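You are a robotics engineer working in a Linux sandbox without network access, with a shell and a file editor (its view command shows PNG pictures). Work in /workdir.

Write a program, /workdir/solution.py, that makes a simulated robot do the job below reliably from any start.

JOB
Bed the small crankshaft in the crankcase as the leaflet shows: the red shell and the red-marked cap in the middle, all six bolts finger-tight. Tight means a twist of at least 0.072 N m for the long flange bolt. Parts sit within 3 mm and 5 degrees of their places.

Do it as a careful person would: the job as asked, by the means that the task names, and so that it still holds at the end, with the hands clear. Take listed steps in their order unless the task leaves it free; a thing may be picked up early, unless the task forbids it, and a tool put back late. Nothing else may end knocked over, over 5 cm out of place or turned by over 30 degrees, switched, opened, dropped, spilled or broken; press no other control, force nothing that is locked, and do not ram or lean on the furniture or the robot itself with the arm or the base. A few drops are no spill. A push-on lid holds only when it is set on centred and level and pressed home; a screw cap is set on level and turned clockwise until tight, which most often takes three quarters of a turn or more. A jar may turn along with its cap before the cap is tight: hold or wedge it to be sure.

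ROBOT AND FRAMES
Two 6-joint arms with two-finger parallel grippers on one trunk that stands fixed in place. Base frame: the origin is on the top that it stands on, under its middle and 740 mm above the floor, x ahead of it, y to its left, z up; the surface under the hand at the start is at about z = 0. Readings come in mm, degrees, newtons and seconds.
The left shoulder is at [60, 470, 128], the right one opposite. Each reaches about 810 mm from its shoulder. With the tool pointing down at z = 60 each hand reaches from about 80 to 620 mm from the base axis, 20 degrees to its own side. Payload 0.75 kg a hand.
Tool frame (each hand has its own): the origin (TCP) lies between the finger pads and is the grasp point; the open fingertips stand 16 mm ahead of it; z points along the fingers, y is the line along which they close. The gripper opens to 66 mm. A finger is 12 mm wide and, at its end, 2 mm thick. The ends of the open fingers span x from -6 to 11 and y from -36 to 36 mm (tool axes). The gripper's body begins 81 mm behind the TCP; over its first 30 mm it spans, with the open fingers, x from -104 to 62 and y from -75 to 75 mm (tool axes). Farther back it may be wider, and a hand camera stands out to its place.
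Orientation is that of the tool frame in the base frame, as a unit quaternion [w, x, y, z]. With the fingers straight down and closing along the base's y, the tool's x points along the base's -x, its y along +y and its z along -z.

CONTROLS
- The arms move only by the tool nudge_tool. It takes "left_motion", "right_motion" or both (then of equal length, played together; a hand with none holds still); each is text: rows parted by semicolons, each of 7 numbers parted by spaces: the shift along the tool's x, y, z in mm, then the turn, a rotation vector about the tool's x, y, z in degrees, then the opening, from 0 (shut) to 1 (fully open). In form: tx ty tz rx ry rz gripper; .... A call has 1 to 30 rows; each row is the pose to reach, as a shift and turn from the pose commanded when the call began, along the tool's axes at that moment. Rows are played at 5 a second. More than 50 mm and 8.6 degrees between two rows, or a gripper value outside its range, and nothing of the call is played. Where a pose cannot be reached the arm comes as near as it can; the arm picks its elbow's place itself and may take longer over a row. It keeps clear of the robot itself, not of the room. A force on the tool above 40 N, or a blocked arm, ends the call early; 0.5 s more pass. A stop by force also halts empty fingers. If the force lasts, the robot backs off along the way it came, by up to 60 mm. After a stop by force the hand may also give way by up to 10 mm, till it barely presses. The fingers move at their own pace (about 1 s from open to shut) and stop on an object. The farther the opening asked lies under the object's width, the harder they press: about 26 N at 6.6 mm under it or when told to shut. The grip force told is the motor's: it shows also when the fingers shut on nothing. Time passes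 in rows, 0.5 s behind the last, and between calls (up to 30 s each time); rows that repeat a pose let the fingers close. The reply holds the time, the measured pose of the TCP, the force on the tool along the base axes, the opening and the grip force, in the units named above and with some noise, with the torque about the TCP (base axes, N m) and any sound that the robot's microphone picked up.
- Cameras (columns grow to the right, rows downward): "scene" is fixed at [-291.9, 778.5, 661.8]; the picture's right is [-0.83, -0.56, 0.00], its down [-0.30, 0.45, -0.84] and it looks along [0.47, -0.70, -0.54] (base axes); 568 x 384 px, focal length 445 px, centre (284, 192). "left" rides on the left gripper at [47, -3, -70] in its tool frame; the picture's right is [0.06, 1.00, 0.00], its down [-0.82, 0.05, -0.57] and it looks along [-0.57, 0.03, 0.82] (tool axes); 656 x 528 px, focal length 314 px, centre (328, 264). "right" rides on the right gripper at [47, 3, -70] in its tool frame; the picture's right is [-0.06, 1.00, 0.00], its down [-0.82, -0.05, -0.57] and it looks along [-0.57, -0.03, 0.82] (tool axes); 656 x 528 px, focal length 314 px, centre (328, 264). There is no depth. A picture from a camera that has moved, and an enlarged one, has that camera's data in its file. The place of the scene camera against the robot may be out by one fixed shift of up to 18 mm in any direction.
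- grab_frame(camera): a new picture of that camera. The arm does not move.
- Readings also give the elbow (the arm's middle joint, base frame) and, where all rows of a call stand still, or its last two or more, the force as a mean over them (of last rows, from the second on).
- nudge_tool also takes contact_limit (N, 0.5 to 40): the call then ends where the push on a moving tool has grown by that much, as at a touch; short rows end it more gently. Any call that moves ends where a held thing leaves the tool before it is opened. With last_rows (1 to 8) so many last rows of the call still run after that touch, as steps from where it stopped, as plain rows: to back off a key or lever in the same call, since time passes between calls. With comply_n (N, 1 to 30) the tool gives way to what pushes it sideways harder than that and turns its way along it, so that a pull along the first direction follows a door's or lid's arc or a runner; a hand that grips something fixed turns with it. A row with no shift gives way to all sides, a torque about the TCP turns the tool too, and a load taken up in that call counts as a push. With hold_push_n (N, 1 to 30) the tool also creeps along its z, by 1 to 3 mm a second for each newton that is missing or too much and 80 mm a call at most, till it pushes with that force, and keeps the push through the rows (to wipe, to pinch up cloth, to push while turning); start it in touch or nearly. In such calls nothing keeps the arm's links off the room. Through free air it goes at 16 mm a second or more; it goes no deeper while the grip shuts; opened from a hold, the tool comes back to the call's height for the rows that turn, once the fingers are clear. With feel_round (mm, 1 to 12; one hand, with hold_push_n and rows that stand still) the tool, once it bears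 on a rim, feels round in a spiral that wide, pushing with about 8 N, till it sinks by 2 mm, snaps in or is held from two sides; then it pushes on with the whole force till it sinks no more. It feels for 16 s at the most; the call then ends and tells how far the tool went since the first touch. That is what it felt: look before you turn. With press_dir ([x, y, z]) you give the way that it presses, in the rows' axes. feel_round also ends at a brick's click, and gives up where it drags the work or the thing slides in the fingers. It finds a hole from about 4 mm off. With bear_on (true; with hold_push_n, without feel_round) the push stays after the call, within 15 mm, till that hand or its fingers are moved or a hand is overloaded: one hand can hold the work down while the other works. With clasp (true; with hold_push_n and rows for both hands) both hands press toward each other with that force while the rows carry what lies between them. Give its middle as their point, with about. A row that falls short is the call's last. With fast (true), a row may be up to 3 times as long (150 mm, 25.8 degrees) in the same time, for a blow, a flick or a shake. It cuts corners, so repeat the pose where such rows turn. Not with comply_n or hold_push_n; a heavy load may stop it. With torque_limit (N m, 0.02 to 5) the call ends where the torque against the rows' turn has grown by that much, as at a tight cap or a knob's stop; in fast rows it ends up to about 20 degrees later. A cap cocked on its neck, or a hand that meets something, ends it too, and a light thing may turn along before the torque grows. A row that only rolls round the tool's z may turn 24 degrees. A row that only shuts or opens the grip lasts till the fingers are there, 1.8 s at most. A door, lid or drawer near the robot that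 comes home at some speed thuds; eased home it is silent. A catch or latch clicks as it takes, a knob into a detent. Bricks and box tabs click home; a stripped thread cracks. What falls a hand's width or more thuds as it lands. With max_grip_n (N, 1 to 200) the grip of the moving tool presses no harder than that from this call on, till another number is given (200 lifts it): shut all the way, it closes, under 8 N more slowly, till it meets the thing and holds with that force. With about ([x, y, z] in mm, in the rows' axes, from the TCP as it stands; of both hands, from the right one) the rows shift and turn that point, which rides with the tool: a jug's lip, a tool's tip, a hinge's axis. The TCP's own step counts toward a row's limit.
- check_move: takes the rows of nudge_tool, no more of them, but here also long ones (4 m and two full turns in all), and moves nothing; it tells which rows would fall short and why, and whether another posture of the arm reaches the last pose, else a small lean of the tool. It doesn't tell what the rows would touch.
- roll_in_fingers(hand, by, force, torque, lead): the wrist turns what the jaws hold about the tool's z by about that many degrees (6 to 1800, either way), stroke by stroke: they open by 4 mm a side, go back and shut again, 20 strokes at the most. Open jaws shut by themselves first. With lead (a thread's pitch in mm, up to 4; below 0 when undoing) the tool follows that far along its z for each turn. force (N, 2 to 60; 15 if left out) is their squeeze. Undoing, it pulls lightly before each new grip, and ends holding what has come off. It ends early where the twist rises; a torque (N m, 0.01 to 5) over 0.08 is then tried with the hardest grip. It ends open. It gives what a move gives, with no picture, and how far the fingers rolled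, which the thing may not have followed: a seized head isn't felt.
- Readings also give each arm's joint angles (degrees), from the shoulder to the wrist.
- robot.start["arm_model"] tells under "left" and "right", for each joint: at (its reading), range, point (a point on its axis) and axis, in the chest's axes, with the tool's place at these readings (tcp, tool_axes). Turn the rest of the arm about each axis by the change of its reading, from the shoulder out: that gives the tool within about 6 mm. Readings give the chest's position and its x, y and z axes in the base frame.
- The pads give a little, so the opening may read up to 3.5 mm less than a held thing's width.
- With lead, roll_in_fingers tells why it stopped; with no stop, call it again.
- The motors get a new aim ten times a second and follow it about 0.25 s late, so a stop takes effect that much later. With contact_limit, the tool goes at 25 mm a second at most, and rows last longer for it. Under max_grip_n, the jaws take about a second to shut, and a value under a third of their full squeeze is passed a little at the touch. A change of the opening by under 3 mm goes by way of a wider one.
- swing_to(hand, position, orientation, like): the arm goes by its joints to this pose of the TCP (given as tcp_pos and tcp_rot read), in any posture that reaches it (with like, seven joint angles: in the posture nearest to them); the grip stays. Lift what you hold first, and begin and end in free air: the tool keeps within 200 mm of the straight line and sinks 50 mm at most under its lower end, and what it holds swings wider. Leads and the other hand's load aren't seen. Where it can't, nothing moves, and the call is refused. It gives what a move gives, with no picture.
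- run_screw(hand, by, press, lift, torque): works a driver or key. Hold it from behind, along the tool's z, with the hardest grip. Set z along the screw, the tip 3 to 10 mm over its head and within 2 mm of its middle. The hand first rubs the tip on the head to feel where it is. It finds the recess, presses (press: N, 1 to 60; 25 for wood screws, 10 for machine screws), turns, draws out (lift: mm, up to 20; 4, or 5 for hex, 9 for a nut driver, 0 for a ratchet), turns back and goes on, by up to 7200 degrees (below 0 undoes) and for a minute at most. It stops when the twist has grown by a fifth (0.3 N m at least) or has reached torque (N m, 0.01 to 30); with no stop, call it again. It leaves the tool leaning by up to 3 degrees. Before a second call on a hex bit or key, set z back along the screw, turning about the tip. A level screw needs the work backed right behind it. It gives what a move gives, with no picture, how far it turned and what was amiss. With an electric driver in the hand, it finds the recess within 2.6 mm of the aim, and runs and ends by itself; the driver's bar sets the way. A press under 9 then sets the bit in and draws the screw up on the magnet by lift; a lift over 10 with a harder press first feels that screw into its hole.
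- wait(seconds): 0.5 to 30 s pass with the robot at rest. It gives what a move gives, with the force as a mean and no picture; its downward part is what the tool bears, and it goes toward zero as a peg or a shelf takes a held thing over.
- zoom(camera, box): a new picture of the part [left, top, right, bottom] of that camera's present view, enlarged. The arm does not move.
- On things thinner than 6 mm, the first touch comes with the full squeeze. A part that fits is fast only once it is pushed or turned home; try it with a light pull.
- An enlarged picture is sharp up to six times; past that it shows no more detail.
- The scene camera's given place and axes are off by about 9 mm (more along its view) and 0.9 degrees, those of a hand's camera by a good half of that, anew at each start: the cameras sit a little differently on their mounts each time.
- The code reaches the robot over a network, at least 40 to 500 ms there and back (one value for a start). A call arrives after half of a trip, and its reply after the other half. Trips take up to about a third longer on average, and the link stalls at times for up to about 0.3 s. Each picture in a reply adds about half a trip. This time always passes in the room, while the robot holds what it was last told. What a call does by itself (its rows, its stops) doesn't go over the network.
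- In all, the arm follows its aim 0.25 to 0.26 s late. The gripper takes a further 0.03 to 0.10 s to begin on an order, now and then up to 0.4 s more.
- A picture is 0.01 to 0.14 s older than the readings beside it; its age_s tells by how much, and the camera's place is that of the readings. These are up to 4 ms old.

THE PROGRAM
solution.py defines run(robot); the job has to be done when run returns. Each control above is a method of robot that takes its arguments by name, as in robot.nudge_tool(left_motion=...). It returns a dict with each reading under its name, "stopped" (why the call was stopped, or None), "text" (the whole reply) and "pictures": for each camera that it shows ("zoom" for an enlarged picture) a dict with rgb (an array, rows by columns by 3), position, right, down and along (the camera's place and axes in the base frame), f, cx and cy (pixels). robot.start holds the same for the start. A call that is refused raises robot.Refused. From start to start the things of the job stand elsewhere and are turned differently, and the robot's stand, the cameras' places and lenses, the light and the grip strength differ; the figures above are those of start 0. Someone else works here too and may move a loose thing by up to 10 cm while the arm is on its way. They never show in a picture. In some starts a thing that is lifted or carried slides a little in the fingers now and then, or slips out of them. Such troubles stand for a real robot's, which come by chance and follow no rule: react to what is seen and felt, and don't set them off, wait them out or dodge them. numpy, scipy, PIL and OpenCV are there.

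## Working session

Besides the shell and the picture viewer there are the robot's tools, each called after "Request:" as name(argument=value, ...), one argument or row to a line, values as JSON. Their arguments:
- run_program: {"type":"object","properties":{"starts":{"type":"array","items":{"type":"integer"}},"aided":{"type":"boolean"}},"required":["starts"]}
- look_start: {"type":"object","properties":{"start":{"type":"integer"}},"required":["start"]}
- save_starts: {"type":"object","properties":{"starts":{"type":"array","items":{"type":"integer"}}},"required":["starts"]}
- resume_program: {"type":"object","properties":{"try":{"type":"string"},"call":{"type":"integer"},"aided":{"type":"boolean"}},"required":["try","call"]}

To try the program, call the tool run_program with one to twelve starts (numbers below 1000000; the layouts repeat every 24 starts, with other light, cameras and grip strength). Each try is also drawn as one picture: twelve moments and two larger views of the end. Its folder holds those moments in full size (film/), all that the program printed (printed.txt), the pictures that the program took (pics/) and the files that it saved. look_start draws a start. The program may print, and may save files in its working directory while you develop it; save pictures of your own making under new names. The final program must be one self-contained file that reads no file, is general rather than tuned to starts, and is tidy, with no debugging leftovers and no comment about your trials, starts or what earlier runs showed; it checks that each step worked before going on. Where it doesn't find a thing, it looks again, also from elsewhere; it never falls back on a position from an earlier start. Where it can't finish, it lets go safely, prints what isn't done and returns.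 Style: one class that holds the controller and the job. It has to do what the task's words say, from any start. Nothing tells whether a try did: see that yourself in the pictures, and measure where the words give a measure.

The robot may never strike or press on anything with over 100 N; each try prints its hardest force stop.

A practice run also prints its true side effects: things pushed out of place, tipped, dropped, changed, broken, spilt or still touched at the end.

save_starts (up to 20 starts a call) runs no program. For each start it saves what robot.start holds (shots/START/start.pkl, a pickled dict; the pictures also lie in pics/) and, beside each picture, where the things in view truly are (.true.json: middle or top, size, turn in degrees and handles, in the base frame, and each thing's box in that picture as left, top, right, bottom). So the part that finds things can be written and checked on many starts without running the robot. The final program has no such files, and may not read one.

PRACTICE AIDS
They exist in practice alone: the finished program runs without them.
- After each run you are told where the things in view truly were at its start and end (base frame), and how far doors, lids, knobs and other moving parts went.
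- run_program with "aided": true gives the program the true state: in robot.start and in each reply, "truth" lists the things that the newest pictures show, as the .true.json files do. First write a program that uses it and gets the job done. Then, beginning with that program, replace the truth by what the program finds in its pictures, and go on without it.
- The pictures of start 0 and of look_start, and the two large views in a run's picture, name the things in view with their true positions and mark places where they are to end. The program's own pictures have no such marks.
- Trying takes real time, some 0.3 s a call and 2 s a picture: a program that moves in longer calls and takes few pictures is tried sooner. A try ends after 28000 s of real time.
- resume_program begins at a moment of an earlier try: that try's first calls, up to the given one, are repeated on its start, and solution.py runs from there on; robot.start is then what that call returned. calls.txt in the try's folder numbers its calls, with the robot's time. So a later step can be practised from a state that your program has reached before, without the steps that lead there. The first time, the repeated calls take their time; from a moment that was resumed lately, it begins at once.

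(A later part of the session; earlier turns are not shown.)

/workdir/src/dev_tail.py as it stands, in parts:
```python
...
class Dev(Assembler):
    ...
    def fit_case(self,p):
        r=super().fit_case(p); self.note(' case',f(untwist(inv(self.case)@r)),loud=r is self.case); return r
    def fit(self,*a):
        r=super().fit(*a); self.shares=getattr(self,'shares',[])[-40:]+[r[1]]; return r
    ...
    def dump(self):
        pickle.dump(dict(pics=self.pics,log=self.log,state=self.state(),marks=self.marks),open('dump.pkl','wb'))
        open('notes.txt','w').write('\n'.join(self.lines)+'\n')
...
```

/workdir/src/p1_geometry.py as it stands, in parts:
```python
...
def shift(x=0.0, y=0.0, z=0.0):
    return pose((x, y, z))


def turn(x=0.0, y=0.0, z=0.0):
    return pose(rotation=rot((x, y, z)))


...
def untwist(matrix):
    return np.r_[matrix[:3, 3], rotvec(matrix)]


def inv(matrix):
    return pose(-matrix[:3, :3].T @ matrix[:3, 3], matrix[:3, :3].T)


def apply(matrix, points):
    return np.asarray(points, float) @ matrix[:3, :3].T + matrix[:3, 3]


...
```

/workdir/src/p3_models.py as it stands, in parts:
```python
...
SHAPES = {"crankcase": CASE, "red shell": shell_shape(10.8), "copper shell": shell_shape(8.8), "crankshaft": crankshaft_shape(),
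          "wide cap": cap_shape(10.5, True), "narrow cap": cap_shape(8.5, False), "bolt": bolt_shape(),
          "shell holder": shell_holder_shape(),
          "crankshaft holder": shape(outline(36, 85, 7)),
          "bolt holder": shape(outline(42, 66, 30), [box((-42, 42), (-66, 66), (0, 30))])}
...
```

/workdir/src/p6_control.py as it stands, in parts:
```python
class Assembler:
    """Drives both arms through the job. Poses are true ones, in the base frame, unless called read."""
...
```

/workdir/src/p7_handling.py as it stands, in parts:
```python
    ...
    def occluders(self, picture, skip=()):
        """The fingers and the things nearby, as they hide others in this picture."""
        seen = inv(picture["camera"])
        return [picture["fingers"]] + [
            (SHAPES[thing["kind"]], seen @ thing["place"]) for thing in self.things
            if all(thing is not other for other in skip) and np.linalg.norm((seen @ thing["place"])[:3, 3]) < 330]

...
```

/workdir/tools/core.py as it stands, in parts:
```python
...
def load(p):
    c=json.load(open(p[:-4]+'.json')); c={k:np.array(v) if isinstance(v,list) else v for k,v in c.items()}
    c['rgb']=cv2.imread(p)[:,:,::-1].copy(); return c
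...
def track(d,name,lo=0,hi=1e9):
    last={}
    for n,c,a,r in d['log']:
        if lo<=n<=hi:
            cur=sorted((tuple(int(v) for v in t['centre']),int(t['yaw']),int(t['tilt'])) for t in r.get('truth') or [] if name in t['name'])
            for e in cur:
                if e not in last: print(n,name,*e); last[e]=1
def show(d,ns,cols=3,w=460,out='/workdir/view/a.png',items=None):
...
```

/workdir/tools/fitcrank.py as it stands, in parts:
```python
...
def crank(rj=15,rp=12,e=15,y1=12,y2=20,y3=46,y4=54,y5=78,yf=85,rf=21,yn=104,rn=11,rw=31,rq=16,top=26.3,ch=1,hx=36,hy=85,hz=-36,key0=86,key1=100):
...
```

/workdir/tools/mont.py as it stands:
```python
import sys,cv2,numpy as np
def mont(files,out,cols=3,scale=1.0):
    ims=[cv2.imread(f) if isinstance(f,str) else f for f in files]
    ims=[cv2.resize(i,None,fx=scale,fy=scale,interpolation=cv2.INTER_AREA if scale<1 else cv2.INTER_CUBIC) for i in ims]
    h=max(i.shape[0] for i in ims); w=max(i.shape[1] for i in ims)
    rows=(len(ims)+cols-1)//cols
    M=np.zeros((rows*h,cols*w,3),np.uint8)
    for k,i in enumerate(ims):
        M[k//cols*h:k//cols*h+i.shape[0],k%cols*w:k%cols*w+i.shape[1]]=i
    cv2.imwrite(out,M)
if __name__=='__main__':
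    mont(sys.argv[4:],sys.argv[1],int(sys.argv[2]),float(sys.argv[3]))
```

View /workdir/view/a.png

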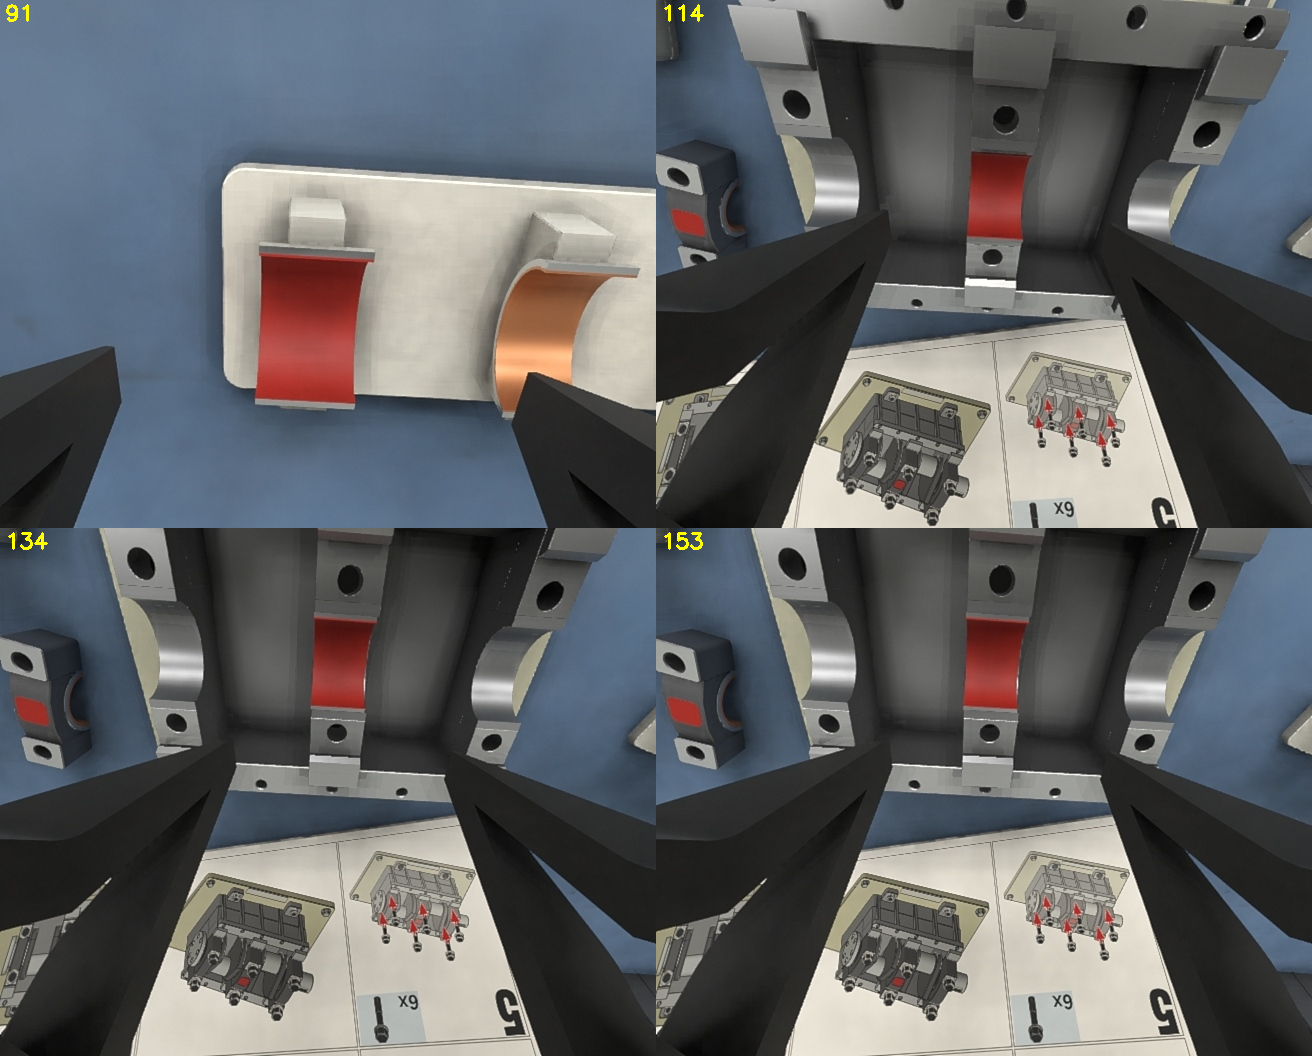

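```bash
cd /workdir && cat > tools/final.py <<'EOF'
import sys; sys.path.insert(0,'/workdir/tools')
import pickle,zlib
for run in sys.argv[1:]:
    d=pickle.load(open(f'/workdir/runs/{run}/dump.pkl','rb'))
    log=[pickle.loads(zlib.decompress(e)) for e in d['log']]
    last={}; crank=[]
    for n,c,a,r in log:
        for t in r.get('truth') or []:
            if 'shell' in t['name'] and 'holder' not in t['name'] and abs(t['centre'][2]-63)<4 and abs(t['centre'][0]-150)<40: last[(t['name'][:3],round(t['centre'][1]/33))]=(n,t['centre'],t['tilt'])
            if t['name']=='small crankshaft' and abs(t['centre'][2]-72)<2 and (not crank or crank[-1][1]!=t['tilt']): crank.append((n,t['tilt']))
    print(run,'crank',' '.join(f'{n}:{v:.0f}' for n,v in crank),'| shells',' '.join(f"{k[0]}@{v[0]}:{v[2]:.0f}" for k,v in last.items()))
EOF
python3 tools/final.py 040_start{3,35,13,45,42,4,43,37,14,30}; grep -h "INSPECT crank" runs/040_start{3,35,13,45,42,4,43,37,14,30}/notes.txt
```

```text
040_start3 crank 277:0 415:1 416:0 417:1 699:2 | shells red@1627:0 cop@1627:0 cop@1627:0
040_start35 crank 281:0 | shells red@1377:0 cop@1377:0 cop@1377:0
040_start13 crank 314:0 411:1 700:2 701:1 791:2 | shells red@1789:0 cop@1789:0 cop@1789:0
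040_start45 crank 315:0 | shells red@1384:0 cop@1384:0 cop@1384:0
040_start42 crank 294:0 | shells red@1517:0 cop@1517:0 cop@1517:0
040_start4 crank 319:0 360:1 462:2 464:1 719:2 | shells red@1369:0 cop@1369:0 cop@1369:0
040_start43 crank 372:0 660:1 | shells red@1862:0 cop@228:1 cop@1862:0 cop@276:1 cop@1862:0
040_start37 crank 272:1 502:2 503:1 505:2 | shells red@1571:0 cop@1571:0 cop@1571:0
040_start14 crank 355:0 543:1 615:2 1074:3 1075:2 1140:3 1141:2 1143:3 | shells red@638:0 cop@202:1 cop@1753:0 cop@531:0
040_start30 crank 298:1 570:2 | shells red@1424:0 cop@1424:0 cop@1424:0
283 t591 INSPECT crankshaft [0.0 0.0 0.0] 0.81 [0.2 0.3 -0.2 -0.0 0.2 0.0]
555 t1101 INSPECT crankshaft [0.0 0.0 0.0] 0.77 [0.2 0.6 -0.1 -0.1 -1.1 0.1]
287 t514 INSPECT crankshaft [0.0 0.0 0.0] 0.75 [-0.1 -0.1 -0.2 -0.1 0.4 0.0]
524 t874 INSPECT crankshaft [0.0 0.0 0.0] 0.68 [-0.1 -0.5 -0.1 -0.1 0.1 0.0]
320 t564 INSPECT crankshaft [0.0 0.0 0.0] 0.78 [0.1 0.1 -0.2 -0.1 -0.2 -0.0]
655 t1053 INSPECT crankshaft [0.0 0.0 0.0] 0.8 [0.2 -0.2 -0.1 -0.1 -1.1 0.0]
321 t524 INSPECT crankshaft [0.0 0.0 0.0] 0.77 [0.2 -0.5 -0.3 -0.1 0.2 -0.0]
506 t791 INSPECT crankshaft [0.0 0.0 0.0] 0.75 [0.2 -0.2 -0.1 -0.2 0.0 -0.0]
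300 t545 INSPECT crankshaft [0.0 0.0 0.0] 0.82 [0.2 -0.6 -0.3 -0.1 -0.0 -0.0]
597 t1049 INSPECT crankshaft [0.0 0.0 0.0] 0.77 [0.2 -0.3 -0.2 -0.1 0.3 0.0]
325 t541 INSPECT crankshaft [0.0 0.0 0.0] 0.75 [0.2 -0.5 -0.1 -0.2 0.4 -0.0]
471 t750 INSPECT crankshaft [0.0 0.0 0.0] 0.76 [0.2 0.6 -0.3 -0.3 -0.8 0.0]
381 t661 INSPECT crankshaft [0.0 0.0 0.0] 0.72 [0.1 -0.5 -0.2 -0.1 0.0 -0.0]
744 t1252 INSPECT crankshaft [0.0 0.0 0.0] 0.69 [0.1 -0.2 -0.2 -0.2 -0.5 0.0]
278 t468 INSPECT crankshaft [0.0 0.0 0.0] 0.76 [0.2 -0.6 -0.1 -0.1 -0.4 -0.1]
519 t821 INSPECT crankshaft [0.0 0.0 0.0] 0.74 [0.2 -0.5 -0.2 -0.2 -1.0 0.0]
361 t559 INSPECT crankshaft [0.0 0.0 0.0] 0.77 [0.1 -0.6 -0.2 -0.1 0.8 0.0]
639 t954 INSPECT crankshaft [0.0 0.0 0.0] 0.73 [0.1 -0.6 -0.2 -0.2 -1.0 0.1]
304 t555 INSPECT crankshaft [0.0 0.0 0.0] 0.76 [0.1 -0.6 -0.1 -0.1 -0.5 0.0]
509 t867 INSPECT crankshaft [0.0 0.0 0.0] 0.72 [0.1 -0.5 -0.2 -0.3 -0.8 0.0]
```

```bash
cd /workdir && grep -B7 -A14 "^495 t988  standing" runs/040_start3/notes.txt | cut -c1-140; echo; grep -B7 -A10 "^380 t589 taken" runs/040_start14/notes.txt | cut -c1-140; echo; grep -B6 -A8 "^515 t846 taken" runs/040_start13/notes.txt | cut -c1-140;  python3 -c "
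import sys; sys.path.insert(0,'tools')
from core import *
d=dump('040_start3/')
track(d,'narrow',480,520)
show(d,[491,495,499,501],cols=2,w=560)
d=dump('040_start14/')
track(d,'narrow',370,400)
d=dump('040_start13/')
track(d,'wide',0,530)
"
```

```text
479 t960   settle False 6 [-0.4 -0.4 0.3 -0.1 0.0 -0.1] z 111.77
479 t960  let go at [0.2 0.6 23.5] gap 21.3 F [0.4, 0.9, -3.2]
485 t970  case [0.1 -0.1 -0.1 -0.1 -0.0 0.0]
485 t970 INSPECT wide cap [0.0 0.0 0.0] 0.78 [-0.1 -0.4 0.1 0.1 0.1 -0.0]
485 t970 MARK install narrow cap
485 t970 TAKE right narrow cap [202.8 -183.0 -0.3]
491 t982  standing narrow cap 0.95 [1.4 2.1 1.5 -0.0 -0.0 -0.2] at [203.6 -180.7 1.2]
495 t988  standing narrow cap 0.0 [-1.6 4.0 -0.0 0.0 0.0 -3.0] at [201.1 -177.2 0.6]
495 t988 taken narrow cap False 66.0
495 t988 TAKE right narrow cap [203.6 -180.7 0.6]
499 t995  standing narrow cap 0.0 [-6.4 12.3 -0.0 0.0 0.0 -3.0] at [194.6 -170.2 0.6]
501 t997 spot narrow cap 0.79 [154.3 -111.5 1.8] 4
501 t997 taken narrow cap False 66.0
501 t997 TAKE right narrow cap [154.3 -111.5 1.8]
505 t1005  standing narrow cap 0.86 [-0.2 -0.7 -0.8 -0.0 0.0 0.1] at [154.1 -112.3 1.0]
509 t1010  standing narrow cap 0.94 [1.4 -0.6 0.0 -0.0 -0.0 -0.2] at [155.6 -112.7 0.5]
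517 t1025   settle True 6 [-0.5 0.1 0.1 -0.0 -0.1 -0.2] z 56.03
520 t1030   settle True 2 [0.3 -0.1 -0.4 -0.1 0.0 -0.2] z 40.03
523 t1038  grasp True 17.1
523 t1038 taken narrow cap True 17.1
528 t1046  held narrow cap 0.82 [0.6 -0.1 0.1 0.0 -0.4 -0.1]
528 t1046  case [0.0 0.1 0.9 0.1 0.1 -0.1]

361 t559 TAKE right narrow cap [165.9 -289.6 0.6]
367 t569  standing narrow cap 0.85 [1.2 0.1 0.3 0.0 -0.0 0.2] at [167.1 -289.5 0.9]
371 t573  standing narrow cap 0.89 [0.6 -0.2 0.0 0.0 -0.0 -0.2] at [167.7 -289.6 0.5]
374 t578   settle True 1 [0.0 -0.2 0.4 -0.1 0.0 -0.2] z 55.96
375 t580   settle True 0 [-0.3 0.1 0.3 0.2 -0.0 -0.0] z 39.96
376 t582  let go at [10.9 -318.9 -48.3] gap 0.0 F [-0.3, 1.3, 0.4]
380 t589  grasp False 66.1
380 t589 taken narrow cap False 66.1
380 t589 TAKE right narrow cap [167.7 -289.6 0.5]
384 t593  standing narrow cap 0.0 [1.1 -6.1 -0.0 0.0 -0.0 3.0] at [169.2 -295.6 0.5]
386 t595 spot narrow cap 0.71 [256.8 -326.1 0.5] 4
386 t595 taken narrow cap False 66.1
386 t595 TAKE right narrow cap [256.8 -326.1 0.5]
390 t601  standing narrow cap 0.85 [0.4 -0.3 0.7 0.0 -0.0 0.1] at [257.3 -326.4 1.1]
394 t605  standing narrow cap 0.88 [0.4 0.0 0.0 -0.0 -0.0 0.0] at [257.7 -326.4 0.6]
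402 t616   settle True 6 [0.4 -0.0 0.0 -0.0 -0.0 -0.1] z 56.11
411 t628   settle True 8 [0.3 -0.3 -0.3 -0.1 -0.2 0.1] z 40.11
414 t634  grasp True 17.3

473 t789  standing wide cap 0.83 [-0.6 0.3 0.1 -0.0 0.0 0.0] at [188.4 -71.5 0.8]
477 t793  standing wide cap 0.88 [0.5 -0.1 0.0 0.0 -0.0 -0.2] at [188.9 -71.6 0.4]
480 t798   settle True 1 [0.1 -0.3 -0.5 0.0 -0.1 0.3] z 55.93
511 t839   settle False 30 [-0.4 0.1 3.2 0.2 0.1 -0.1] z 39.93
511 t839  let go at [27.0 -150.9 -51.3] gap 35.6 F [2.7, -15.2, -0.6]
515 t846  grasp False 65.7
515 t846 taken wide cap False 65.7
515 t846 TAKE left wide cap [188.9 -71.6 0.4]
519 t851  standing wide cap 0.81 [-0.5 0.0 0.2 0.0 0.0 0.3] at [188.4 -71.5 0.6]
523 t855  standing wide cap 0.89 [0.4 -0.0 0.0 0.0 -0.0 -0.4] at [188.9 -71.6 0.4]
530 t866   settle True 5 [0.0 0.3 1.0 0.0 -0.1 -0.2] z 55.86
535 t873   settle True 4 [-0.0 0.1 0.2 -0.2 -0.0 0.2] z 39.86
538 t879  grasp True 21.3
538 t879 taken wide cap True 21.3
543 t887  held wide cap 0.81 [-0.1 0.0 0.1 0.0 -0.4 -0.1]
480 narrow (160, 146, 86) -90 0
480 narrow (207, -182, 14) -77 0
493 narrow (159, -113, 14) -86 0
370 narrow (94, -141, 14) -97 0
370 narrow (170, -290, 14) -85 0
373 narrow (260, -325, 14) -86 0
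1 wide (187, -70, 14) -86 0
```

View /workdir/view/a.png

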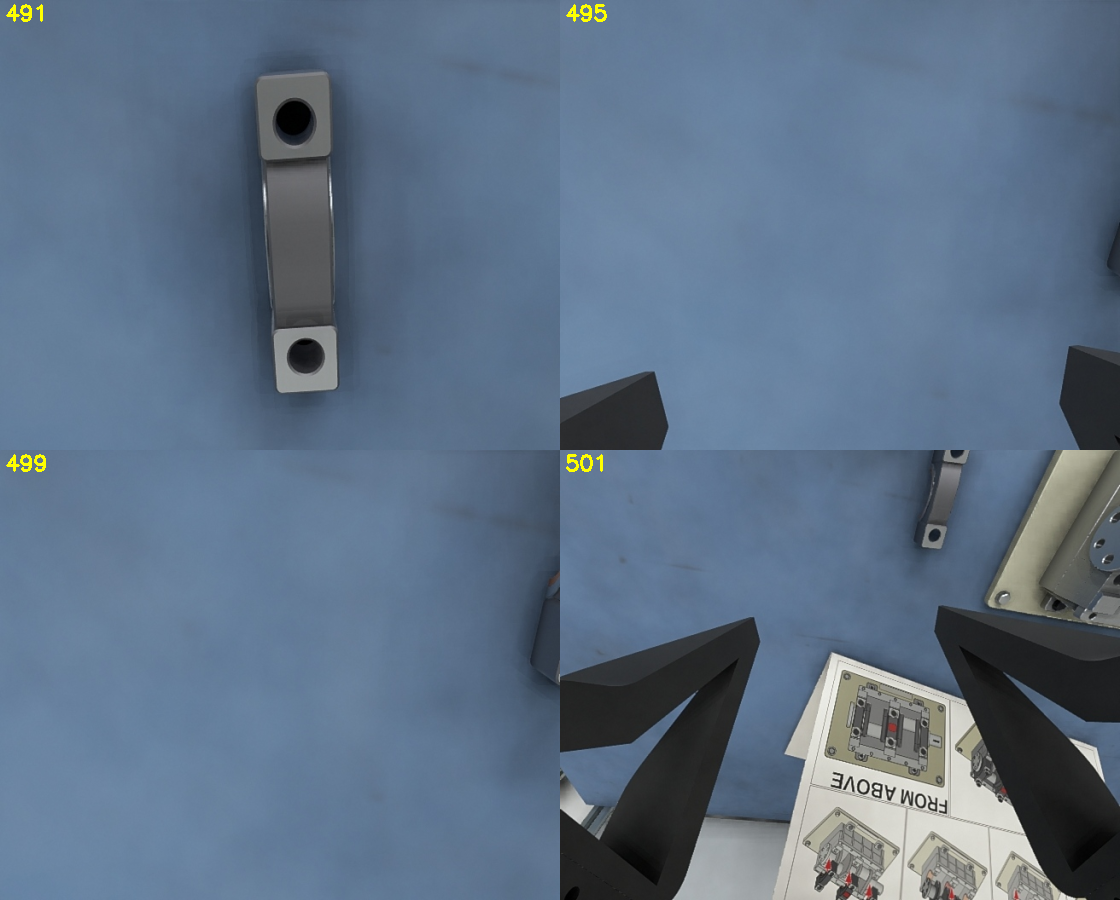

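```bash
cd /workdir && awk '$1>=300 && $1<=425' runs/040_start42/notes.txt | cut -c1-120 | grep -v "case \["; python3 -c "
import sys; sys.path.insert(0,'tools')
from core import *
d=dump('040_start42/')
track(d,'narrow',300,425)
d=dump('040_start13/')
for n,c,a,r in d['log']:
    if 479<=n<=490 or 508<=n<=512: print(n,c,r.get('left_tcp_pos'),r.get('left_ft_force'),r.get('left_joint angles'))
"
```

```text
300 t545 INSPECT crankshaft [0.0 0.0 0.0] 0.82 [0.2 -0.6 -0.3 -0.1 -0.0 -0.0]
300 t545 MARK install narrow cap
300 t545 TAKE right narrow cap [124.0 -353.8 0.2]
306 t557  standing narrow cap 0.83 [0.0 -1.5 -1.3 0.0 0.0 0.0] at [123.9 -355.3 -1.0]
313 t571   settle True 0 [-0.4 -0.6 0.4 0.0 -0.1 -0.2] z 49.17
316 t578  let go at [26.3 -346.2 -49.1] gap 0.0 F [1.2, 2.4, -1.5]
320 t586 DRAG True
320 t586 taken narrow cap False 65.8
320 t586 TAKE right narrow cap [145.8 -357.9 -0.5]
325 t595  standing narrow cap 0.85 [-2.8 -1.2 -0.5 0.0 0.0 -0.3] at [142.9 -358.7 -1.0]
334 t611   settle True 2 [-0.0 0.2 0.4 0.2 -0.2 -0.2] z 49.19
337 t619  let go at [45.2 -350.1 -48.7] gap 0.0 F [1.6, 1.1, -1.5]
341 t627 DRAG True
341 t627 taken narrow cap False 65.8
341 t627 TAKE right narrow cap [164.7 -361.4 -0.5]
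346 t636  standing narrow cap 0.9 [-7.2 2.6 -0.8 -0.0 0.0 -1.9] at [157.9 -358.0 -1.2]
356 t653   settle True 3 [-0.3 -0.1 0.2 -0.2 0.0 -0.4] z 49.06
359 t661  let go at [59.4 -352.3 -49.3] gap 0.0 F [-1.8, -2.1, -1.0]
363 t668 DRAG True
363 t668 taken narrow cap False 66.0
363 t668 TAKE right narrow cap [179.6 -361.4 -0.6]
368 t677  standing narrow cap 0.9 [-2.8 1.5 -0.6 0.0 0.0 0.5] at [177.1 -359.5 -1.2]
375 t690   settle True 0 [-0.5 -0.6 0.5 -0.0 -0.3 0.1] z 49.06
378 t698  let go at [79.0 -352.1 -50.1] gap 0.1 F [1.5, 2.3, -2.2]
382 t706 DRAG True
382 t706 taken narrow cap False 66.1
382 t706 TAKE right narrow cap [198.9 -362.7 -0.6]
387 t714  standing narrow cap 0.86 [-6.4 2.2 -0.6 -0.0 0.0 -2.2] at [192.9 -359.5 -1.2]
395 t728   settle True 1 [-0.4 -0.1 0.5 -0.0 0.1 0.0] z 49.08
398 t736  let go at [93.0 -356.1 -50.1] gap 0.0 F [-2.0, -0.9, -2.0]
402 t743 DRAG True
402 t743 taken narrow cap False 65.7
402 t743 TAKE right narrow cap [214.5 -363.6 -0.6]
407 t752  standing narrow cap 0.87 [-8.0 2.6 -0.7 -0.0 0.0 -4.4] at [207.1 -359.6 -1.3]
412 t758  standing narrow cap 0.91 [-0.9 0.4 -0.0 -0.0 0.0 0.4] at [206.4 -359.0 -0.7]
416 t765   settle True 2 [-0.6 0.2 0.2 -0.2 0.1 0.2] z 54.79
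421 t773   settle True 4 [-0.4 -0.4 0.0 -0.3 0.0 0.3] z 38.79
424 t779  grasp True 17.1
424 t779 taken narrow cap True 17.1
300 narrow (115, -356, 14) -97 0
300 narrow (322, -266, 14) -119 0
314 narrow (115, -356, 14) -97 1
316 narrow (134, -359, 14) -97 0
335 narrow (135, -359, 15) -97 1
336 narrow (135, -359, 14) -97 0
337 narrow (150, -358, 14) -99 0
359 narrow (169, -360, 14) -99 0
376 narrow (169, -360, 15) -99 1
377 narrow (169, -360, 14) -98 0
378 narrow (185, -360, 14) -101 0
398 narrow (200, -360, 14) -105 0
424 narrow (199, -361, 55) -104 0
425 narrow (197, -363, 168) -104 1
479 nudge_tool [196.0, -61.9, 53.6] [0.7, -3.0, -0.4] [76.3, 46.9, 0.0, 50.1, -1.6, 85.4, 82.6]
480 nudge_tool [195.8, -62.4, 54.5] [-2.6, 11.6, -2.2] [76.3, 46.9, 0.0, 50.0, -1.6, 85.5, 82.6]
481 nudge_tool [196.7, -61.9, 35.9] [3.1, -7.0, -1.5] [76.3, 47.9, 0.0, 51.7, -1.9, 83.1, 83.1]
482 nudge_tool [193.6, -63.2, 38.9] [0.2, -5.1, -0.2] [76.6, 47.4, 0.0, 52.0, -1.7, 82.7, 83.1]
483 nudge_tool [195.3, -62.2, 38.8] [0.3, -4.9, 1.2] [76.3, 47.4, 0.0, 52.0, -1.7, 82.9, 83.1]
484 nudge_tool [196.2, -61.5, 38.8] [-1.5, 7.4, -1.6] [76.3, 47.4, 0.0, 52.0, -1.7, 83.1, 83.1]
485 nudge_tool [196.6, -63.4, 33.1] [4.3, -15.6, 0.2] [76.3, 48.4, 0.0, 51.3, -1.7, 82.9, 83.1]
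486 nudge_tool [195.6, -63.4, 32.6] [3.4, -13.2, -0.4] [76.3, 48.3, 0.0, 51.5, -1.5, 82.8, 83.1]
487 nudge_tool [194.9, -62.3, 32.2] [4.1, -17.0, -0.4] [76.4, 48.1, 0.0, 51.9, -1.8, 82.7, 83.1]
488 nudge_tool [197.9, -63.2, 40.4] [2.1, -11.6, 2.2] [76.1, 47.2, 0.0, 52.1, -1.7, 82.4, 83.1]
489 nudge_tool [196.0, -63.5, 39.6] [0.5, -0.9, -1.1] [76.3, 47.5, 0.0, 51.7, -1.7, 82.9, 83.1]
490 nudge_tool [196.6, -63.2, 36.9] [1.7, -6.7, -0.4] [76.3, 47.8, 0.0, 51.7, -1.8, 82.8, 83.1]
508 nudge_tool [197.0, -63.7, 36.4] [2.2, -9.6, -0.2] [76.3, 47.8, 0.0, 51.7, -1.9, 82.6, 83.0]
509 nudge_tool [195.9, -62.8, 37.4] [1.1, -0.1, -0.5] [76.3, 47.8, 0.0, 51.6, -1.7, 83.0, 83.0]
510 nudge_tool [196.2, -63.3, 39.0] [-0.6, 4.5, -0.6] [76.3, 47.4, 0.0, 51.9, -1.7, 82.6, 83.0]
511 nudge_tool [196.2, -62.8, 34.7] [2.7, -15.2, -0.6] [76.3, 47.6, 0.0, 52.4, -1.7, 82.1, 83.0]
512 nudge_tool [196.0, -61.9, 31.8] [3.2, -14.7, -1.2] [76.3, 47.6, 0.0, 53.1, -1.7, 81.5, 83.0]
```

```bash
cd /workdir && cat src/p5_arm.py; grep -n "HANDLING" -A12 src/p3_models.py src/p4_search.py | head -40
```

```text
# ---------------------------------------------------------------- the arms
# Joint angles: waist, shoulder, elbow, forearm roll, wrist bend, wrist roll.

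HANDS = ("left", "right")
SIDE = {"left": 1, "right": -1}
SHOULDER = {hand: np.array((60.0, 470.0 * SIDE[hand], 128.0)) for hand in HANDS}
JOINT_SIGNS = {"left": np.array((-1, 1, 1, -1, 1, -1)), "right": np.ones(6)}
LINKS = (((0, 0, 0), Z), ((0, 0, 0), Y), ((59.5, 0, 300), Y), ((0, 0, 300), Z), ((0, 0, 0), Y), ((0, 0, 0), Z))
UPPER_ARM, FOREARM, WRIST_TO_TOOL = np.hypot(59.5, 300), 300.0, 200.0
LONGEST_REACH = 592.0
FULL_GAP = 66.0
TRAVEL_HEIGHT = 192.0
FINGERTIP = np.array((2.8, 0.0, 16.0))


def joint_frames(hand, joints):
    frames = [pose(SHOULDER[hand])]
    for (link, axis), angle in zip(LINKS, joints):
        frames.append(frames[-1] @ pose(link, rot(axis * angle)))
    return frames[1:]


def tool_pose(hand, joints):
    return joint_frames(hand, joints)[-1] @ shift(z=WRIST_TO_TOOL)


def tool_jacobian(hand, joints):
    """Shift and turn of the tool, along the base axes, for a degree of each joint."""
    frames = joint_frames(hand, joints)
    tool = apply(frames[-1], WRIST_TO_TOOL * Z)
    axes = [frame[:3, :3] @ axis for frame, (_, axis) in zip(frames, LINKS)]
    return np.array([np.r_[np.radians(np.cross(axis, tool - frame[:3, 3])), axis]
                     for frame, axis in zip(frames, axes)]).T


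def to_wrist(hand, tool):
    return apply(tool, -WRIST_TO_TOOL * Z) - SHOULDER[hand]


def joints_for(hand, tool):
    wrist = to_wrist(hand, tool)
    bend = np.arccos(np.clip((wrist @ wrist - UPPER_ARM ** 2 - FOREARM ** 2) / (2 * UPPER_ARM * FOREARM), -1, 1))
    crook = np.arccos(300 / UPPER_ARM)
    shoulder = (np.arctan2(np.hypot(*wrist[:2]), wrist[2]) - crook
                - np.arctan2(FOREARM * np.sin(bend), UPPER_ARM + FOREARM * np.cos(bend)))
    arm = np.r_[heading(wrist), np.degrees((shoulder, bend + crook))]
    rest = (rot(Z * arm[0]) @ rot(Y * (arm[1] + arm[2]))).T @ tool[:3, :3]
    return np.r_[arm, Rotation.from_matrix(rest).as_euler("ZYZ", degrees=True)]


def within_reach(hand, tool):
    joints = joints_for(hand, tool)
    return (np.linalg.norm(to_wrist(hand, tool)) < LONGEST_REACH and joints[2] < 174
            and abs(joints[3]) < 100 and 15 < joints[4] < 120 and abs(joints[5]) < 166)


def sag_and_friction(hand, joints, load=0.0):
    """How far gravity pulls each joint past its aim, and how far friction lets it trail; load in N."""
    out = np.hypot(*(joint_frames(hand, joints)[-1][:2, 3] - SHOULDER[hand][:2]))
    loaded = -0.0146 * load * tool_jacobian(hand, joints)[2] * (0, 1, 1, 0, 0, 0)
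    return (np.array((0, 0.0032 * out - 0.42, 0.5, 0, 0, 0)) + loaded,
            np.array((0.28, 0.22 + 0.0007 * out, 0.38, 0.14, 0.1, 0.21)) + np.abs(loaded) * (0, 0.37, 0.09, 0, 0, 0))


def pointing_down(position, yaw=0.0, pitch=0.0):
    """At yaw 0 the camera is on the robot's side of the fingers; a pitch turns it further down."""
    return pose(position, rot(Z * yaw) @ rot(Y * (180 + pitch)))


def gripping(tips, yaw=0.0):
    """The tool's pose, pointing down, with its fingertips at this point."""
    return pointing_down(tips, yaw) @ pose(-FINGERTIP)


def upright(place):
    return pose(place[:3, 3], rot(Z * heading(place[:3, 0])))


def at_height(place, height):
    return shift(z=height - place[2, 3]) @ place


def leaned(hand, tool):
    """The pose, leant about the fingertips just enough for the arm to reach it."""
    tips = apply(tool, FINGERTIP)
    axis = unit(np.cross(Z, SHOULDER[hand] - tips))
    options = (pose(tips, rot(axis * angle)) @ pose(-tips) @ tool for angle in np.arange(0, 40, 0.25))
    return next((option for option in options if np.linalg.norm(to_wrist(hand, option)) < LONGEST_REACH), tool)


def pose_error(wanted, actual):
    return np.r_[wanted[:3, 3] - actual[:3, 3], rotvec(wanted[:3, :3] @ actual[:3, :3].T)]


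def camera_reading(picture):
    axes = np.stack([picture["right"], picture["down"], picture["along"]], axis=1)
    return pose(picture["position"], Rotation.from_matrix(axes).as_matrix())


def as_rows(steps, opening):
    return "; ".join(" ".join(f"{value:.3f}" for value in (*step, opening)) for step in steps)
src/p3_models.py:206:HANDLING = {kind: dict(zip(("tips", "width", "weight", "period", "room", "hover"), row)) for kind, *row in (
src/p3_models.py-207-    ("red shell", (0, 0, -19), 21.0, 0.0, 180, 14, 28),
src/p3_models.py-208-    ("copper shell", (0, 0, -19), 16.8, 0.0, 180, 14, 28),
src/p3_models.py-209-    ("crankshaft", (0, 0, 10), 41.0, 13.0, 360, 12, 45),
src/p3_models.py-210-    ("wide cap", (0, 0, 23.5), 21.4, 2.2, 180, 6, 38),
src/p3_models.py-211-    ("narrow cap", (0, 0, 23.5), 17.2, 1.8, 180, 6, 38),
src/p3_models.py-212-    ("bolt", (-2.8, 0, 4), 12.0, 0.0, 60, 11, 39))}
src/p3_models.py-213-BOLT_PROUD = 8.0
src/p3_models.py-214-BOLT_PITCH = 1.25
src/p3_models.py-215-SEATS = {"shell": [shift(y=y) for y in SADDLES], "crankshaft": [np.eye(4)], "cap": [shift(y=y) for y in SADDLES],
src/p3_models.py-216-         "bolt": [shift(x, y, CAP_HEIGHT + BOLT_PROUD) for x in (-BOLT_X, BOLT_X) for y in SADDLES]}
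src/p3_models.py-217-
src/p3_models.py-218-# The directions that can point up when a part has fallen, each with the turn after which it looks the same.
--
src/p3_models.py:235:    width = HANDLING[kind]["width"]
src/p3_models.py-236-    return [(unit(up), np.array(point, float), closing, width, unit(onto)) for up, point, closing, width, onto in {
src/p3_models.py-237-        "cap": [(Z, (0, 0, 21), Y, width, Z), (Z, (26.5, 0, 20), Y, width, Z), (Y, (26.5, 0, 14), Z, 28, X),
src/p3_models.py-238-                (-Y, (26.5, 0, 14), Z, 28, X), (-Z, (26.5, 0, 14), Y, width, X), (X, (26.5, 0, 14), Y, width, Z)],
src/p3_models.py-239-        "shell": [(Z, (11, 0, -12), Y, width, Z), (-Z, (8, 0, -8), Y, width, X), (Y, (0, 0, -0.5), X, 34, Z),
src/p3_models.py-240-                  (-Y, (0, 0, -0.5), X, 34, Z)],
src/p3_models.py-241-        "bolt": [(LYING, (0.8, 0, -20), Y, 7, Z), (LYING, (0.8, 0, -27), Y, 7, LYING), (-Z, (0, 0, -22), Y, 7, LYING)],
src/p3_models.py-242-        "crankshaft": [(Z, (0, 0, 12), Y, width, Z)]}[family(kind)]]
```

```bash
cd /workdir && cat > /tmp/t1.py <<'EOF'
import sys; sys.path.insert(0,'/workdir/tools')
from core import *
import re
for run in sys.argv[1:]:
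    d=dump(run+'/'); N=open(f'/workdir/runs/{run}/notes.txt').read().split('\n')
    A=Assembler.__new__(Assembler); A.__dict__.update(d['state']); A.things=[A.crankcase]
    for l in N:
        m=re.match(r'(\d+) t\d+ INSPECT (\w+ shell) \[(\S+) (\S+) ',l)
        if not m: continue
        n=int(m.group(1)); p=min(d['pics'],key=lambda p:abs(p['n']-n)); slot=shift(y=float(m.group(4)))
        tr=[t['tilt'] for k,c,a,r in d['log'] if k==n for t in r['truth'] if m.group(2).split()[0] in t['name'] and abs(t['centre'][1]-apply(A.case,slot[:3,3])[1])<20 and t['centre'][2]>55]
        seat=A.fit_case(p)@slot; others=A.occluders(p,[])
        fits=[A.fit(p,SHAPES[m.group(2)],seat@turn(y=a),(0.2,1,0.2,0.3,8,0.3),1.5,others) for a in range(-40,41,10)]
        print(run[9:],n,m.group(2)[:3],'truth',tr,' '.join(f'{untwist(inv(seat)@P)[4]:.0f}:{s*100:.0f}' for P,s in fits))
EOF
python3 /tmp/t1.py 040_start{45,13,3,43,14,30} 039_start{11,16,21}
```

```text
45 114 red truth [14] -41:70 -22:87 -18:90 -17:90 -3:77 10:48 24:39 30:33 36:29
45 134 red truth [0] -36:76 -36:76 -5:86 -4:87 -4:87 10:58 23:47 23:49 41:33
45 153 red truth [0] -36:80 -36:81 -5:85 -4:86 -4:88 10:58 23:46 23:48 41:30
45 170 red truth [0] -36:83 -36:83 -5:86 -4:86 -4:86 10:59 12:45 23:57 41:35
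45 212 cop truth [1] -30:68 -29:68 -27:69 -2:96 -1:96 6:73 17:41 38:33 39:32
45 264 cop truth [0] -32:76 -30:74 -29:74 0:96 1:96 7:75 17:40 32:29 38:33
13 128 red truth [1] -46:68 -24:65 -22:60 -0:92 -0:92 8:66 14:53 19:42 35:23
13 175 cop truth [15] -38:69 -20:100 -19:100 -17:100 -3:62 13:19 13:19 41:22 41:20
13 188 cop truth [0] -32:65 -32:65 -14:88 -5:100 -3:100 10:69 11:69 26:19 47:15
13 228 cop truth [12] -40:40 -39:38 -37:38 2:30 7:51 11:61 12:56 24:25 40:22
13 238 cop truth [0] -38:67 -37:67 -36:69 -0:94 0:94 6:63 11:38 36:22 36:24
3 120 red truth [1] -30:59 -29:67 -27:70 0:100 0:100 7:68 13:39 32:17 41:20
3 167 cop truth [0] -29:50 -28:50 -26:50 -1:100 -1:100 6:62 9:19 33:13 40:29
3 216 cop truth [1] -30:69 -29:69 -28:69 -2:100 -2:100 -2:100 16:19 32:13 38:29
43 142 red truth [0] -30:53 -28:55 -26:59 -0:86 -0:86 13:60 13:60 30:35 37:28
43 249 cop truth [0] -32:44 -30:44 -29:44 0:94 0:94 7:62 11:19 33:14 45:19
43 298 cop truth [0] -35:53 -34:52 -32:52 0:100 0:100 7:68 17:19 33:16 40:20
14 122 red truth [1] -50:64 -26:47 -24:45 0:89 0:91 8:41 14:39 24:15 39:14
14 221 cop truth [8] -38:62 -37:69 -36:69 7:88 7:90 7:98 21:19 40:25 40:27
14 268 cop truth [1] -48:67 -27:50 -25:50 -2:100 -2:100 6:67 17:19 40:29 40:29
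30 135 red truth [0] -31:66 -30:67 -28:66 -1:90 -1:90 16:29 16:29 29:18 41:20
30 194 cop truth [1] -35:69 -34:69 -33:69 1:100 1:98 7:65 16:19 39:33 40:33
30 247 cop truth [1] -31:69 -30:69 -29:65 -1:96 -1:92 6:62 16:19 29:2 40:30
11 116 red truth [1] -44:28 -31:24 -14:57 -14:57 -1:95 -1:95 18:62 21:65 38:43
11 180 cop truth [1] -44:24 -36:10 -13:46 2:82 3:81 3:82 3:83 35:35 51:47
11 247 cop truth [4] -38:19 -37:19 -11:44 -11:42 6:100 6:100 7:100 36:25 47:52
11 265 cop truth [0] -48:39 -20:58 -17:47 1:90 3:88 4:89 26:72 27:72 27:71
11 284 cop truth [0] -40:27 -18:51 -17:51 1:90 2:88 4:91 26:72 27:71 27:71
11 303 cop truth [0] -40:23 -19:60 -17:48 2:86 3:85 4:89 27:68 27:68 27:68
16 127 red truth [2] -44:22 -33:29 -11:57 -11:57 3:78 3:78 19:57 22:59 40:43
16 188 cop truth [0] -39:8 -33:17 -12:38 -12:38 1:79 1:79 20:35 24:40 55:42
16 232 cop truth [3] -39:15 -33:12 -11:37 -10:37 4:83 4:81 5:81 22:37 53:48
21 123 red truth [1] -50:76 -28:50 -26:45 -0:89 0:89 7:52 13:61 28:11 41:12
21 171 cop truth [1] -30:50 -29:50 -27:50 1:100 1:100 7:67 10:19 27:8 39:25
21 210 cop truth [4] -33:50 -32:50 -31:50 4:100 4:100 10:69 20:19 35:19 43:29
```

```bash
cd /workdir && cat src/p2_edges.py | sed -n 1,200p
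```

```text
# ---------------------------------------------------------------- edge models
# An edge is an array of samples: point (3), tangent (3), outward direction (3), the normal of
# a face that must look at the camera (3; zero for none) and the cue by which it shows (1).

ANY, DARK, BRIGHT, WARM = range(4)


def samples(points, tangents, outward, facing, cue):
    count = len(points)
    return np.hstack([points] + [np.broadcast_to(np.asarray(v, float), (count, 3))
                                 for v in (tangents, outward, facing)] + [np.full((count, 1), cue)])


def line(start, end, outward=(0, 0, 0), facing=(0, 0, 0), cue=ANY, step=1.5):
    start, end = np.array(start, float), np.array(end, float)
    count = max(2, int(round(np.linalg.norm(end - start) / step)))
    along = (np.arange(count)[:, None] + 0.5) / count
    return samples(start + along * (end - start), unit(end - start), outward, facing, cue)


def arc(centre, radius, u=X, v=Y, span=(0, 360), facing=(0, 0, 0), cue=ANY, outward=None, step=1.2):
    count = max(4, int(round(np.radians(span[1] - span[0]) * radius / step)))
    angle = np.radians(span[0] + (span[1] - span[0]) * (np.arange(count)[:, None] + 0.5) / count)
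    radial = np.cos(angle) * u + np.sin(angle) * v
    return samples(centre + radius * radial, np.cos(angle) * v - np.sin(angle) * u,
                   radial if outward is None else outward, facing, cue)


def solid(corners):
    """A convex body that hides what lies behind it, as the planes of its faces."""
    return np.unique(ConvexHull(np.array(corners, float)).equations.round(4), axis=0)


def box(xs, ys, zs):
    return solid(list(itertools.product(xs, ys, zs)))


def rod(start, end, radius, sides=12):
    start, end = np.array(start, float), np.array(end, float)
    u = unit(np.cross(end - start, (0.3, 0.5, 0.7)))
    v = unit(np.cross(end - start, u))
    angle = np.arange(sides)[:, None] * 2 * np.pi / sides
    ring = radius * (np.cos(angle) * u + np.sin(angle) * v)
    return solid(np.vstack([start + ring, end + ring]))


def shape(edges, solids=(), rounds=()):
    """rounds are cylinders (start, end, radius, cue), whose outlines depend on the view."""
    return {"edges": np.vstack(edges), "solids": list(solids), "rounds": list(rounds)}


def inside(points, solids):
    return np.any([(points @ planes[:, :3].T + planes[:, 3] < 0).all(1) for planes in solids] + [points[:, 0] * 0], axis=0)


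def hidden(points, eye, solids, margin=0.35):
    """Which of the points lie behind one of the solids, seen from the eye."""
    out = np.zeros(len(points), bool)
    for planes in solids:
        at_eye = planes[:, :3] @ eye + planes[:, 3] + margin
        rate = (points - eye) @ planes[:, :3].T
        rate[np.abs(rate) < 1e-9] = 1e-9
        crossing = -at_eye / rate
        enter = np.where(rate < 0, crossing, 0).max(1)
        leave = np.where(rate > 0, crossing, 1).min(1)
        out |= np.maximum(enter, 0) < np.minimum(leave, 1)
    return out


def project(picture, points):
    """Pixels of points given in the camera's frame."""
    depth = np.maximum(points[..., 2:], 1.0)
    return points[..., :2] / depth * picture["f"] + (picture["cx"], picture["cy"])


def in_frame(picture, pixels, border=3):
    rows, columns = picture["rgb"].shape[:2]
    return ((pixels > border) & (pixels < (columns - 1 - border, rows - 1 - border))).all(-1)


def visible_edges(picture, model, place, others=(), most=10000):
    """The model's samples that show when it lies at place (camera frame) among the others."""
    eye = inv(place)[:3, 3]
    edges = [model["edges"]]
    for start, end, radius, cue in model["rounds"]:
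        start, end = np.array(start, float), np.array(end, float)
        axis = unit(end - start)
        sight = eye - start - axis * ((eye - start) @ axis)
        near = radius / max(np.linalg.norm(sight), 1e-6)
        if near < 0.9:
            for side in (-1, 1):
                out = near * unit(sight) + side * np.sqrt(1 - near ** 2) * np.cross(axis, unit(sight))
                edges.append(line(start + radius * out, end + radius * out, out, cue=cue, step=1.0))
    edges = np.vstack(edges)
    edges = edges[::len(edges) // most + 1]
    seen = apply(place, edges[:, :3])
    keep = (seen[:, 2] > 20) & in_frame(picture, project(picture, seen))
    sight = unit(eye - edges[:, :3])
    keep &= (np.abs(edges[:, 9:12]).sum(1) == 0) | ((edges[:, 9:12] * sight).sum(1) > 0.1)
    keep &= np.abs((edges[:, 3:6] * sight).sum(1)) < 0.97
    edges = edges[keep]
    edges = edges[~hidden(edges[:, :3], eye, model["solids"])]
    for other, where in others:
        edges = edges[~hidden(apply(inv(where) @ place, edges[:, :3]), inv(where)[:3, 3],
                              other["solids"], margin=other.get("margin", 0.35))]
    return edges


def edge_geometry(picture, edges, place):
    """Pixel, outward normal in the picture and camera-frame point of each sample."""
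    seen = apply(place, edges[:, :3])
    pixels = project(picture, seen)
    tangent = unit(project(picture, apply(place, edges[:, :3] + 0.2 * edges[:, 3:6])) - pixels)
    normal = tangent[:, ::-1] * (1, -1)
    outward = project(picture, apply(place, edges[:, :3] + 0.2 * edges[:, 6:9])) - pixels
    return pixels, normal * np.where((normal * outward).sum(1) < 0, -1, 1)[:, None], seen


def edge_strength(picture, pixels, normals, cues, reach):
    """How strongly an edge of each sample's cue shows at -reach..reach pixels along its normal."""
    if "tone" not in picture:
        picture["tone"] = np.sqrt(cv2.GaussianBlur(picture["rgb"].astype(np.float32), (0, 0), 0.7) + 4)
    steps = np.arange(-reach - 1, reach + 2)
    profile = 0
    for aside in (-1.5, 0, 1.5):
        grid = (pixels[:, None] + steps[:, None] * normals[:, None]
                + aside * (normals[:, ::-1] * (1, -1))[:, None]).astype(np.float32)
        profile = profile + cv2.remap(picture["tone"], grid, None, cv2.INTER_LINEAR,
                                      borderMode=cv2.BORDER_REPLICATE) / 3
    slope = profile[:, 2:] - profile[:, :-2]
    light = slope.mean(2)
    by_cue = np.stack([np.sqrt((slope ** 2).mean(2)), light, -light, slope[..., 2] - slope[..., 0]])
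    return np.maximum(by_cue[cues.astype(int), np.arange(len(cues))], 0)


def match_edges(picture, edges, place, reach):
    """For each sample the offset (pixels) of the likeliest edge nearby and its weight."""
    pixels, normals, seen = edge_geometry(picture, edges, place)
    strength = edge_strength(picture, pixels, normals, edges[:, 12], int(np.ceil(reach)) + 1)
    before, middle, after = strength[:, :-2], strength[:, 1:-1], strength[:, 2:]
    offsets = np.arange(middle.shape[1]) - middle.shape[1] // 2
    offsets = offsets + np.clip(0.5 * (before - after) / np.minimum(before - 2 * middle + after, -1e-6), -0.5, 0.5)
    worth = np.where((middle >= before) & (middle > after) & (middle > 0.22), middle / (middle + 1.0), 0)
    best = (worth * np.exp(-0.7 * (offsets / reach) ** 2)).argmax(1)
    rows = np.arange(len(edges))
    return offsets[rows, best], worth[rows, best], normals, seen


def edge_jacobian(picture, edges, place, normals, seen):
    """Pixels moved along each normal for a twist of the model in its own frame."""
    along = np.c_[normals, -(normals * seen[:, :2]).sum(1) / seen[:, 2]] * picture["f"] / seen[:, 2:]
    along = along @ place[:3, :3]
    return np.hstack([along, np.radians(np.cross(edges[:, :3], along))])


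def level_spread(place, across, height, yaw):
    """The spread, in its own frame, of a model that may shift and turn on a level surface."""
    axes = np.abs(place[:3, :3].T)
    return np.r_[axes @ (across, across, height), axes @ (0.3, 0.3, yaw)]


def fit_model(views, model, guess, spread, reach=2.5, prior=None):
    """Draws a model onto its edges in views: pairs of a picture and what hides things in it.

    Poses are in the first camera's frame. spread is how far (mm, degrees, in the model's frame) the
    pose may lie from the prior, reach how far (mm) edges are looked for at first. Gives the pose, the
    share of the samples that found their edge and their number."""
    place = guess.copy()
    prior = guess if prior is None else prior
    stiff = np.diag(1 / np.array(spread, float) ** 2)
    frames = [inv(picture["camera"]) @ views[0][0]["camera"] for picture, _ in views]
    for stage in np.geomspace(reach, min(reach, 0.5), 4):
        shown = [visible_edges(picture, model, frame @ place, others) for (picture, others), frame in zip(views, frames)]
        count = sum(len(edges) for edges in shown)
        if min(len(edges) for edges in shown) < 12:
            return place, 0.0, count
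        for _ in range(3):
            rows = []
            for (picture, _), frame, edges in zip(views, frames, shown):
                scale = picture["f"] / np.median(apply(frame @ place, edges[:, :3])[:, 2])
                pixels = max(stage * scale, 2.0)
                offset, worth, normals, seen = match_edges(picture, edges, frame @ place, pixels)
                rows.append(np.c_[edge_jacobian(picture, edges, frame @ place, normals, seen), offset, worth,
                                  np.full((len(edges), 3), (pixels, np.hypot(0.25 * scale, 0.7), 0.3 * scale + 0.4))])
            rows = np.vstack(rows)
            jacobian, (offset, worth, pixels, noise, tolerance) = rows[:, :6], rows[:, 6:].T
            step = np.zeros(6)
            for _ in range(4):
                miss = offset - jacobian @ step
                weight = worth / (1 + (miss / (0.4 * pixels)) ** 2) ** 2 / noise ** 2
                step = np.linalg.solve(jacobian.T @ (jacobian * weight[:, None]) + stiff,
                                       jacobian.T @ (weight * offset) - stiff @ untwist(inv(prior) @ place))
            place = place @ twist(step)
            share = float(np.mean((worth > 0) & (np.abs(offset - jacobian @ step) < tolerance)))
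    return place, share, count
```

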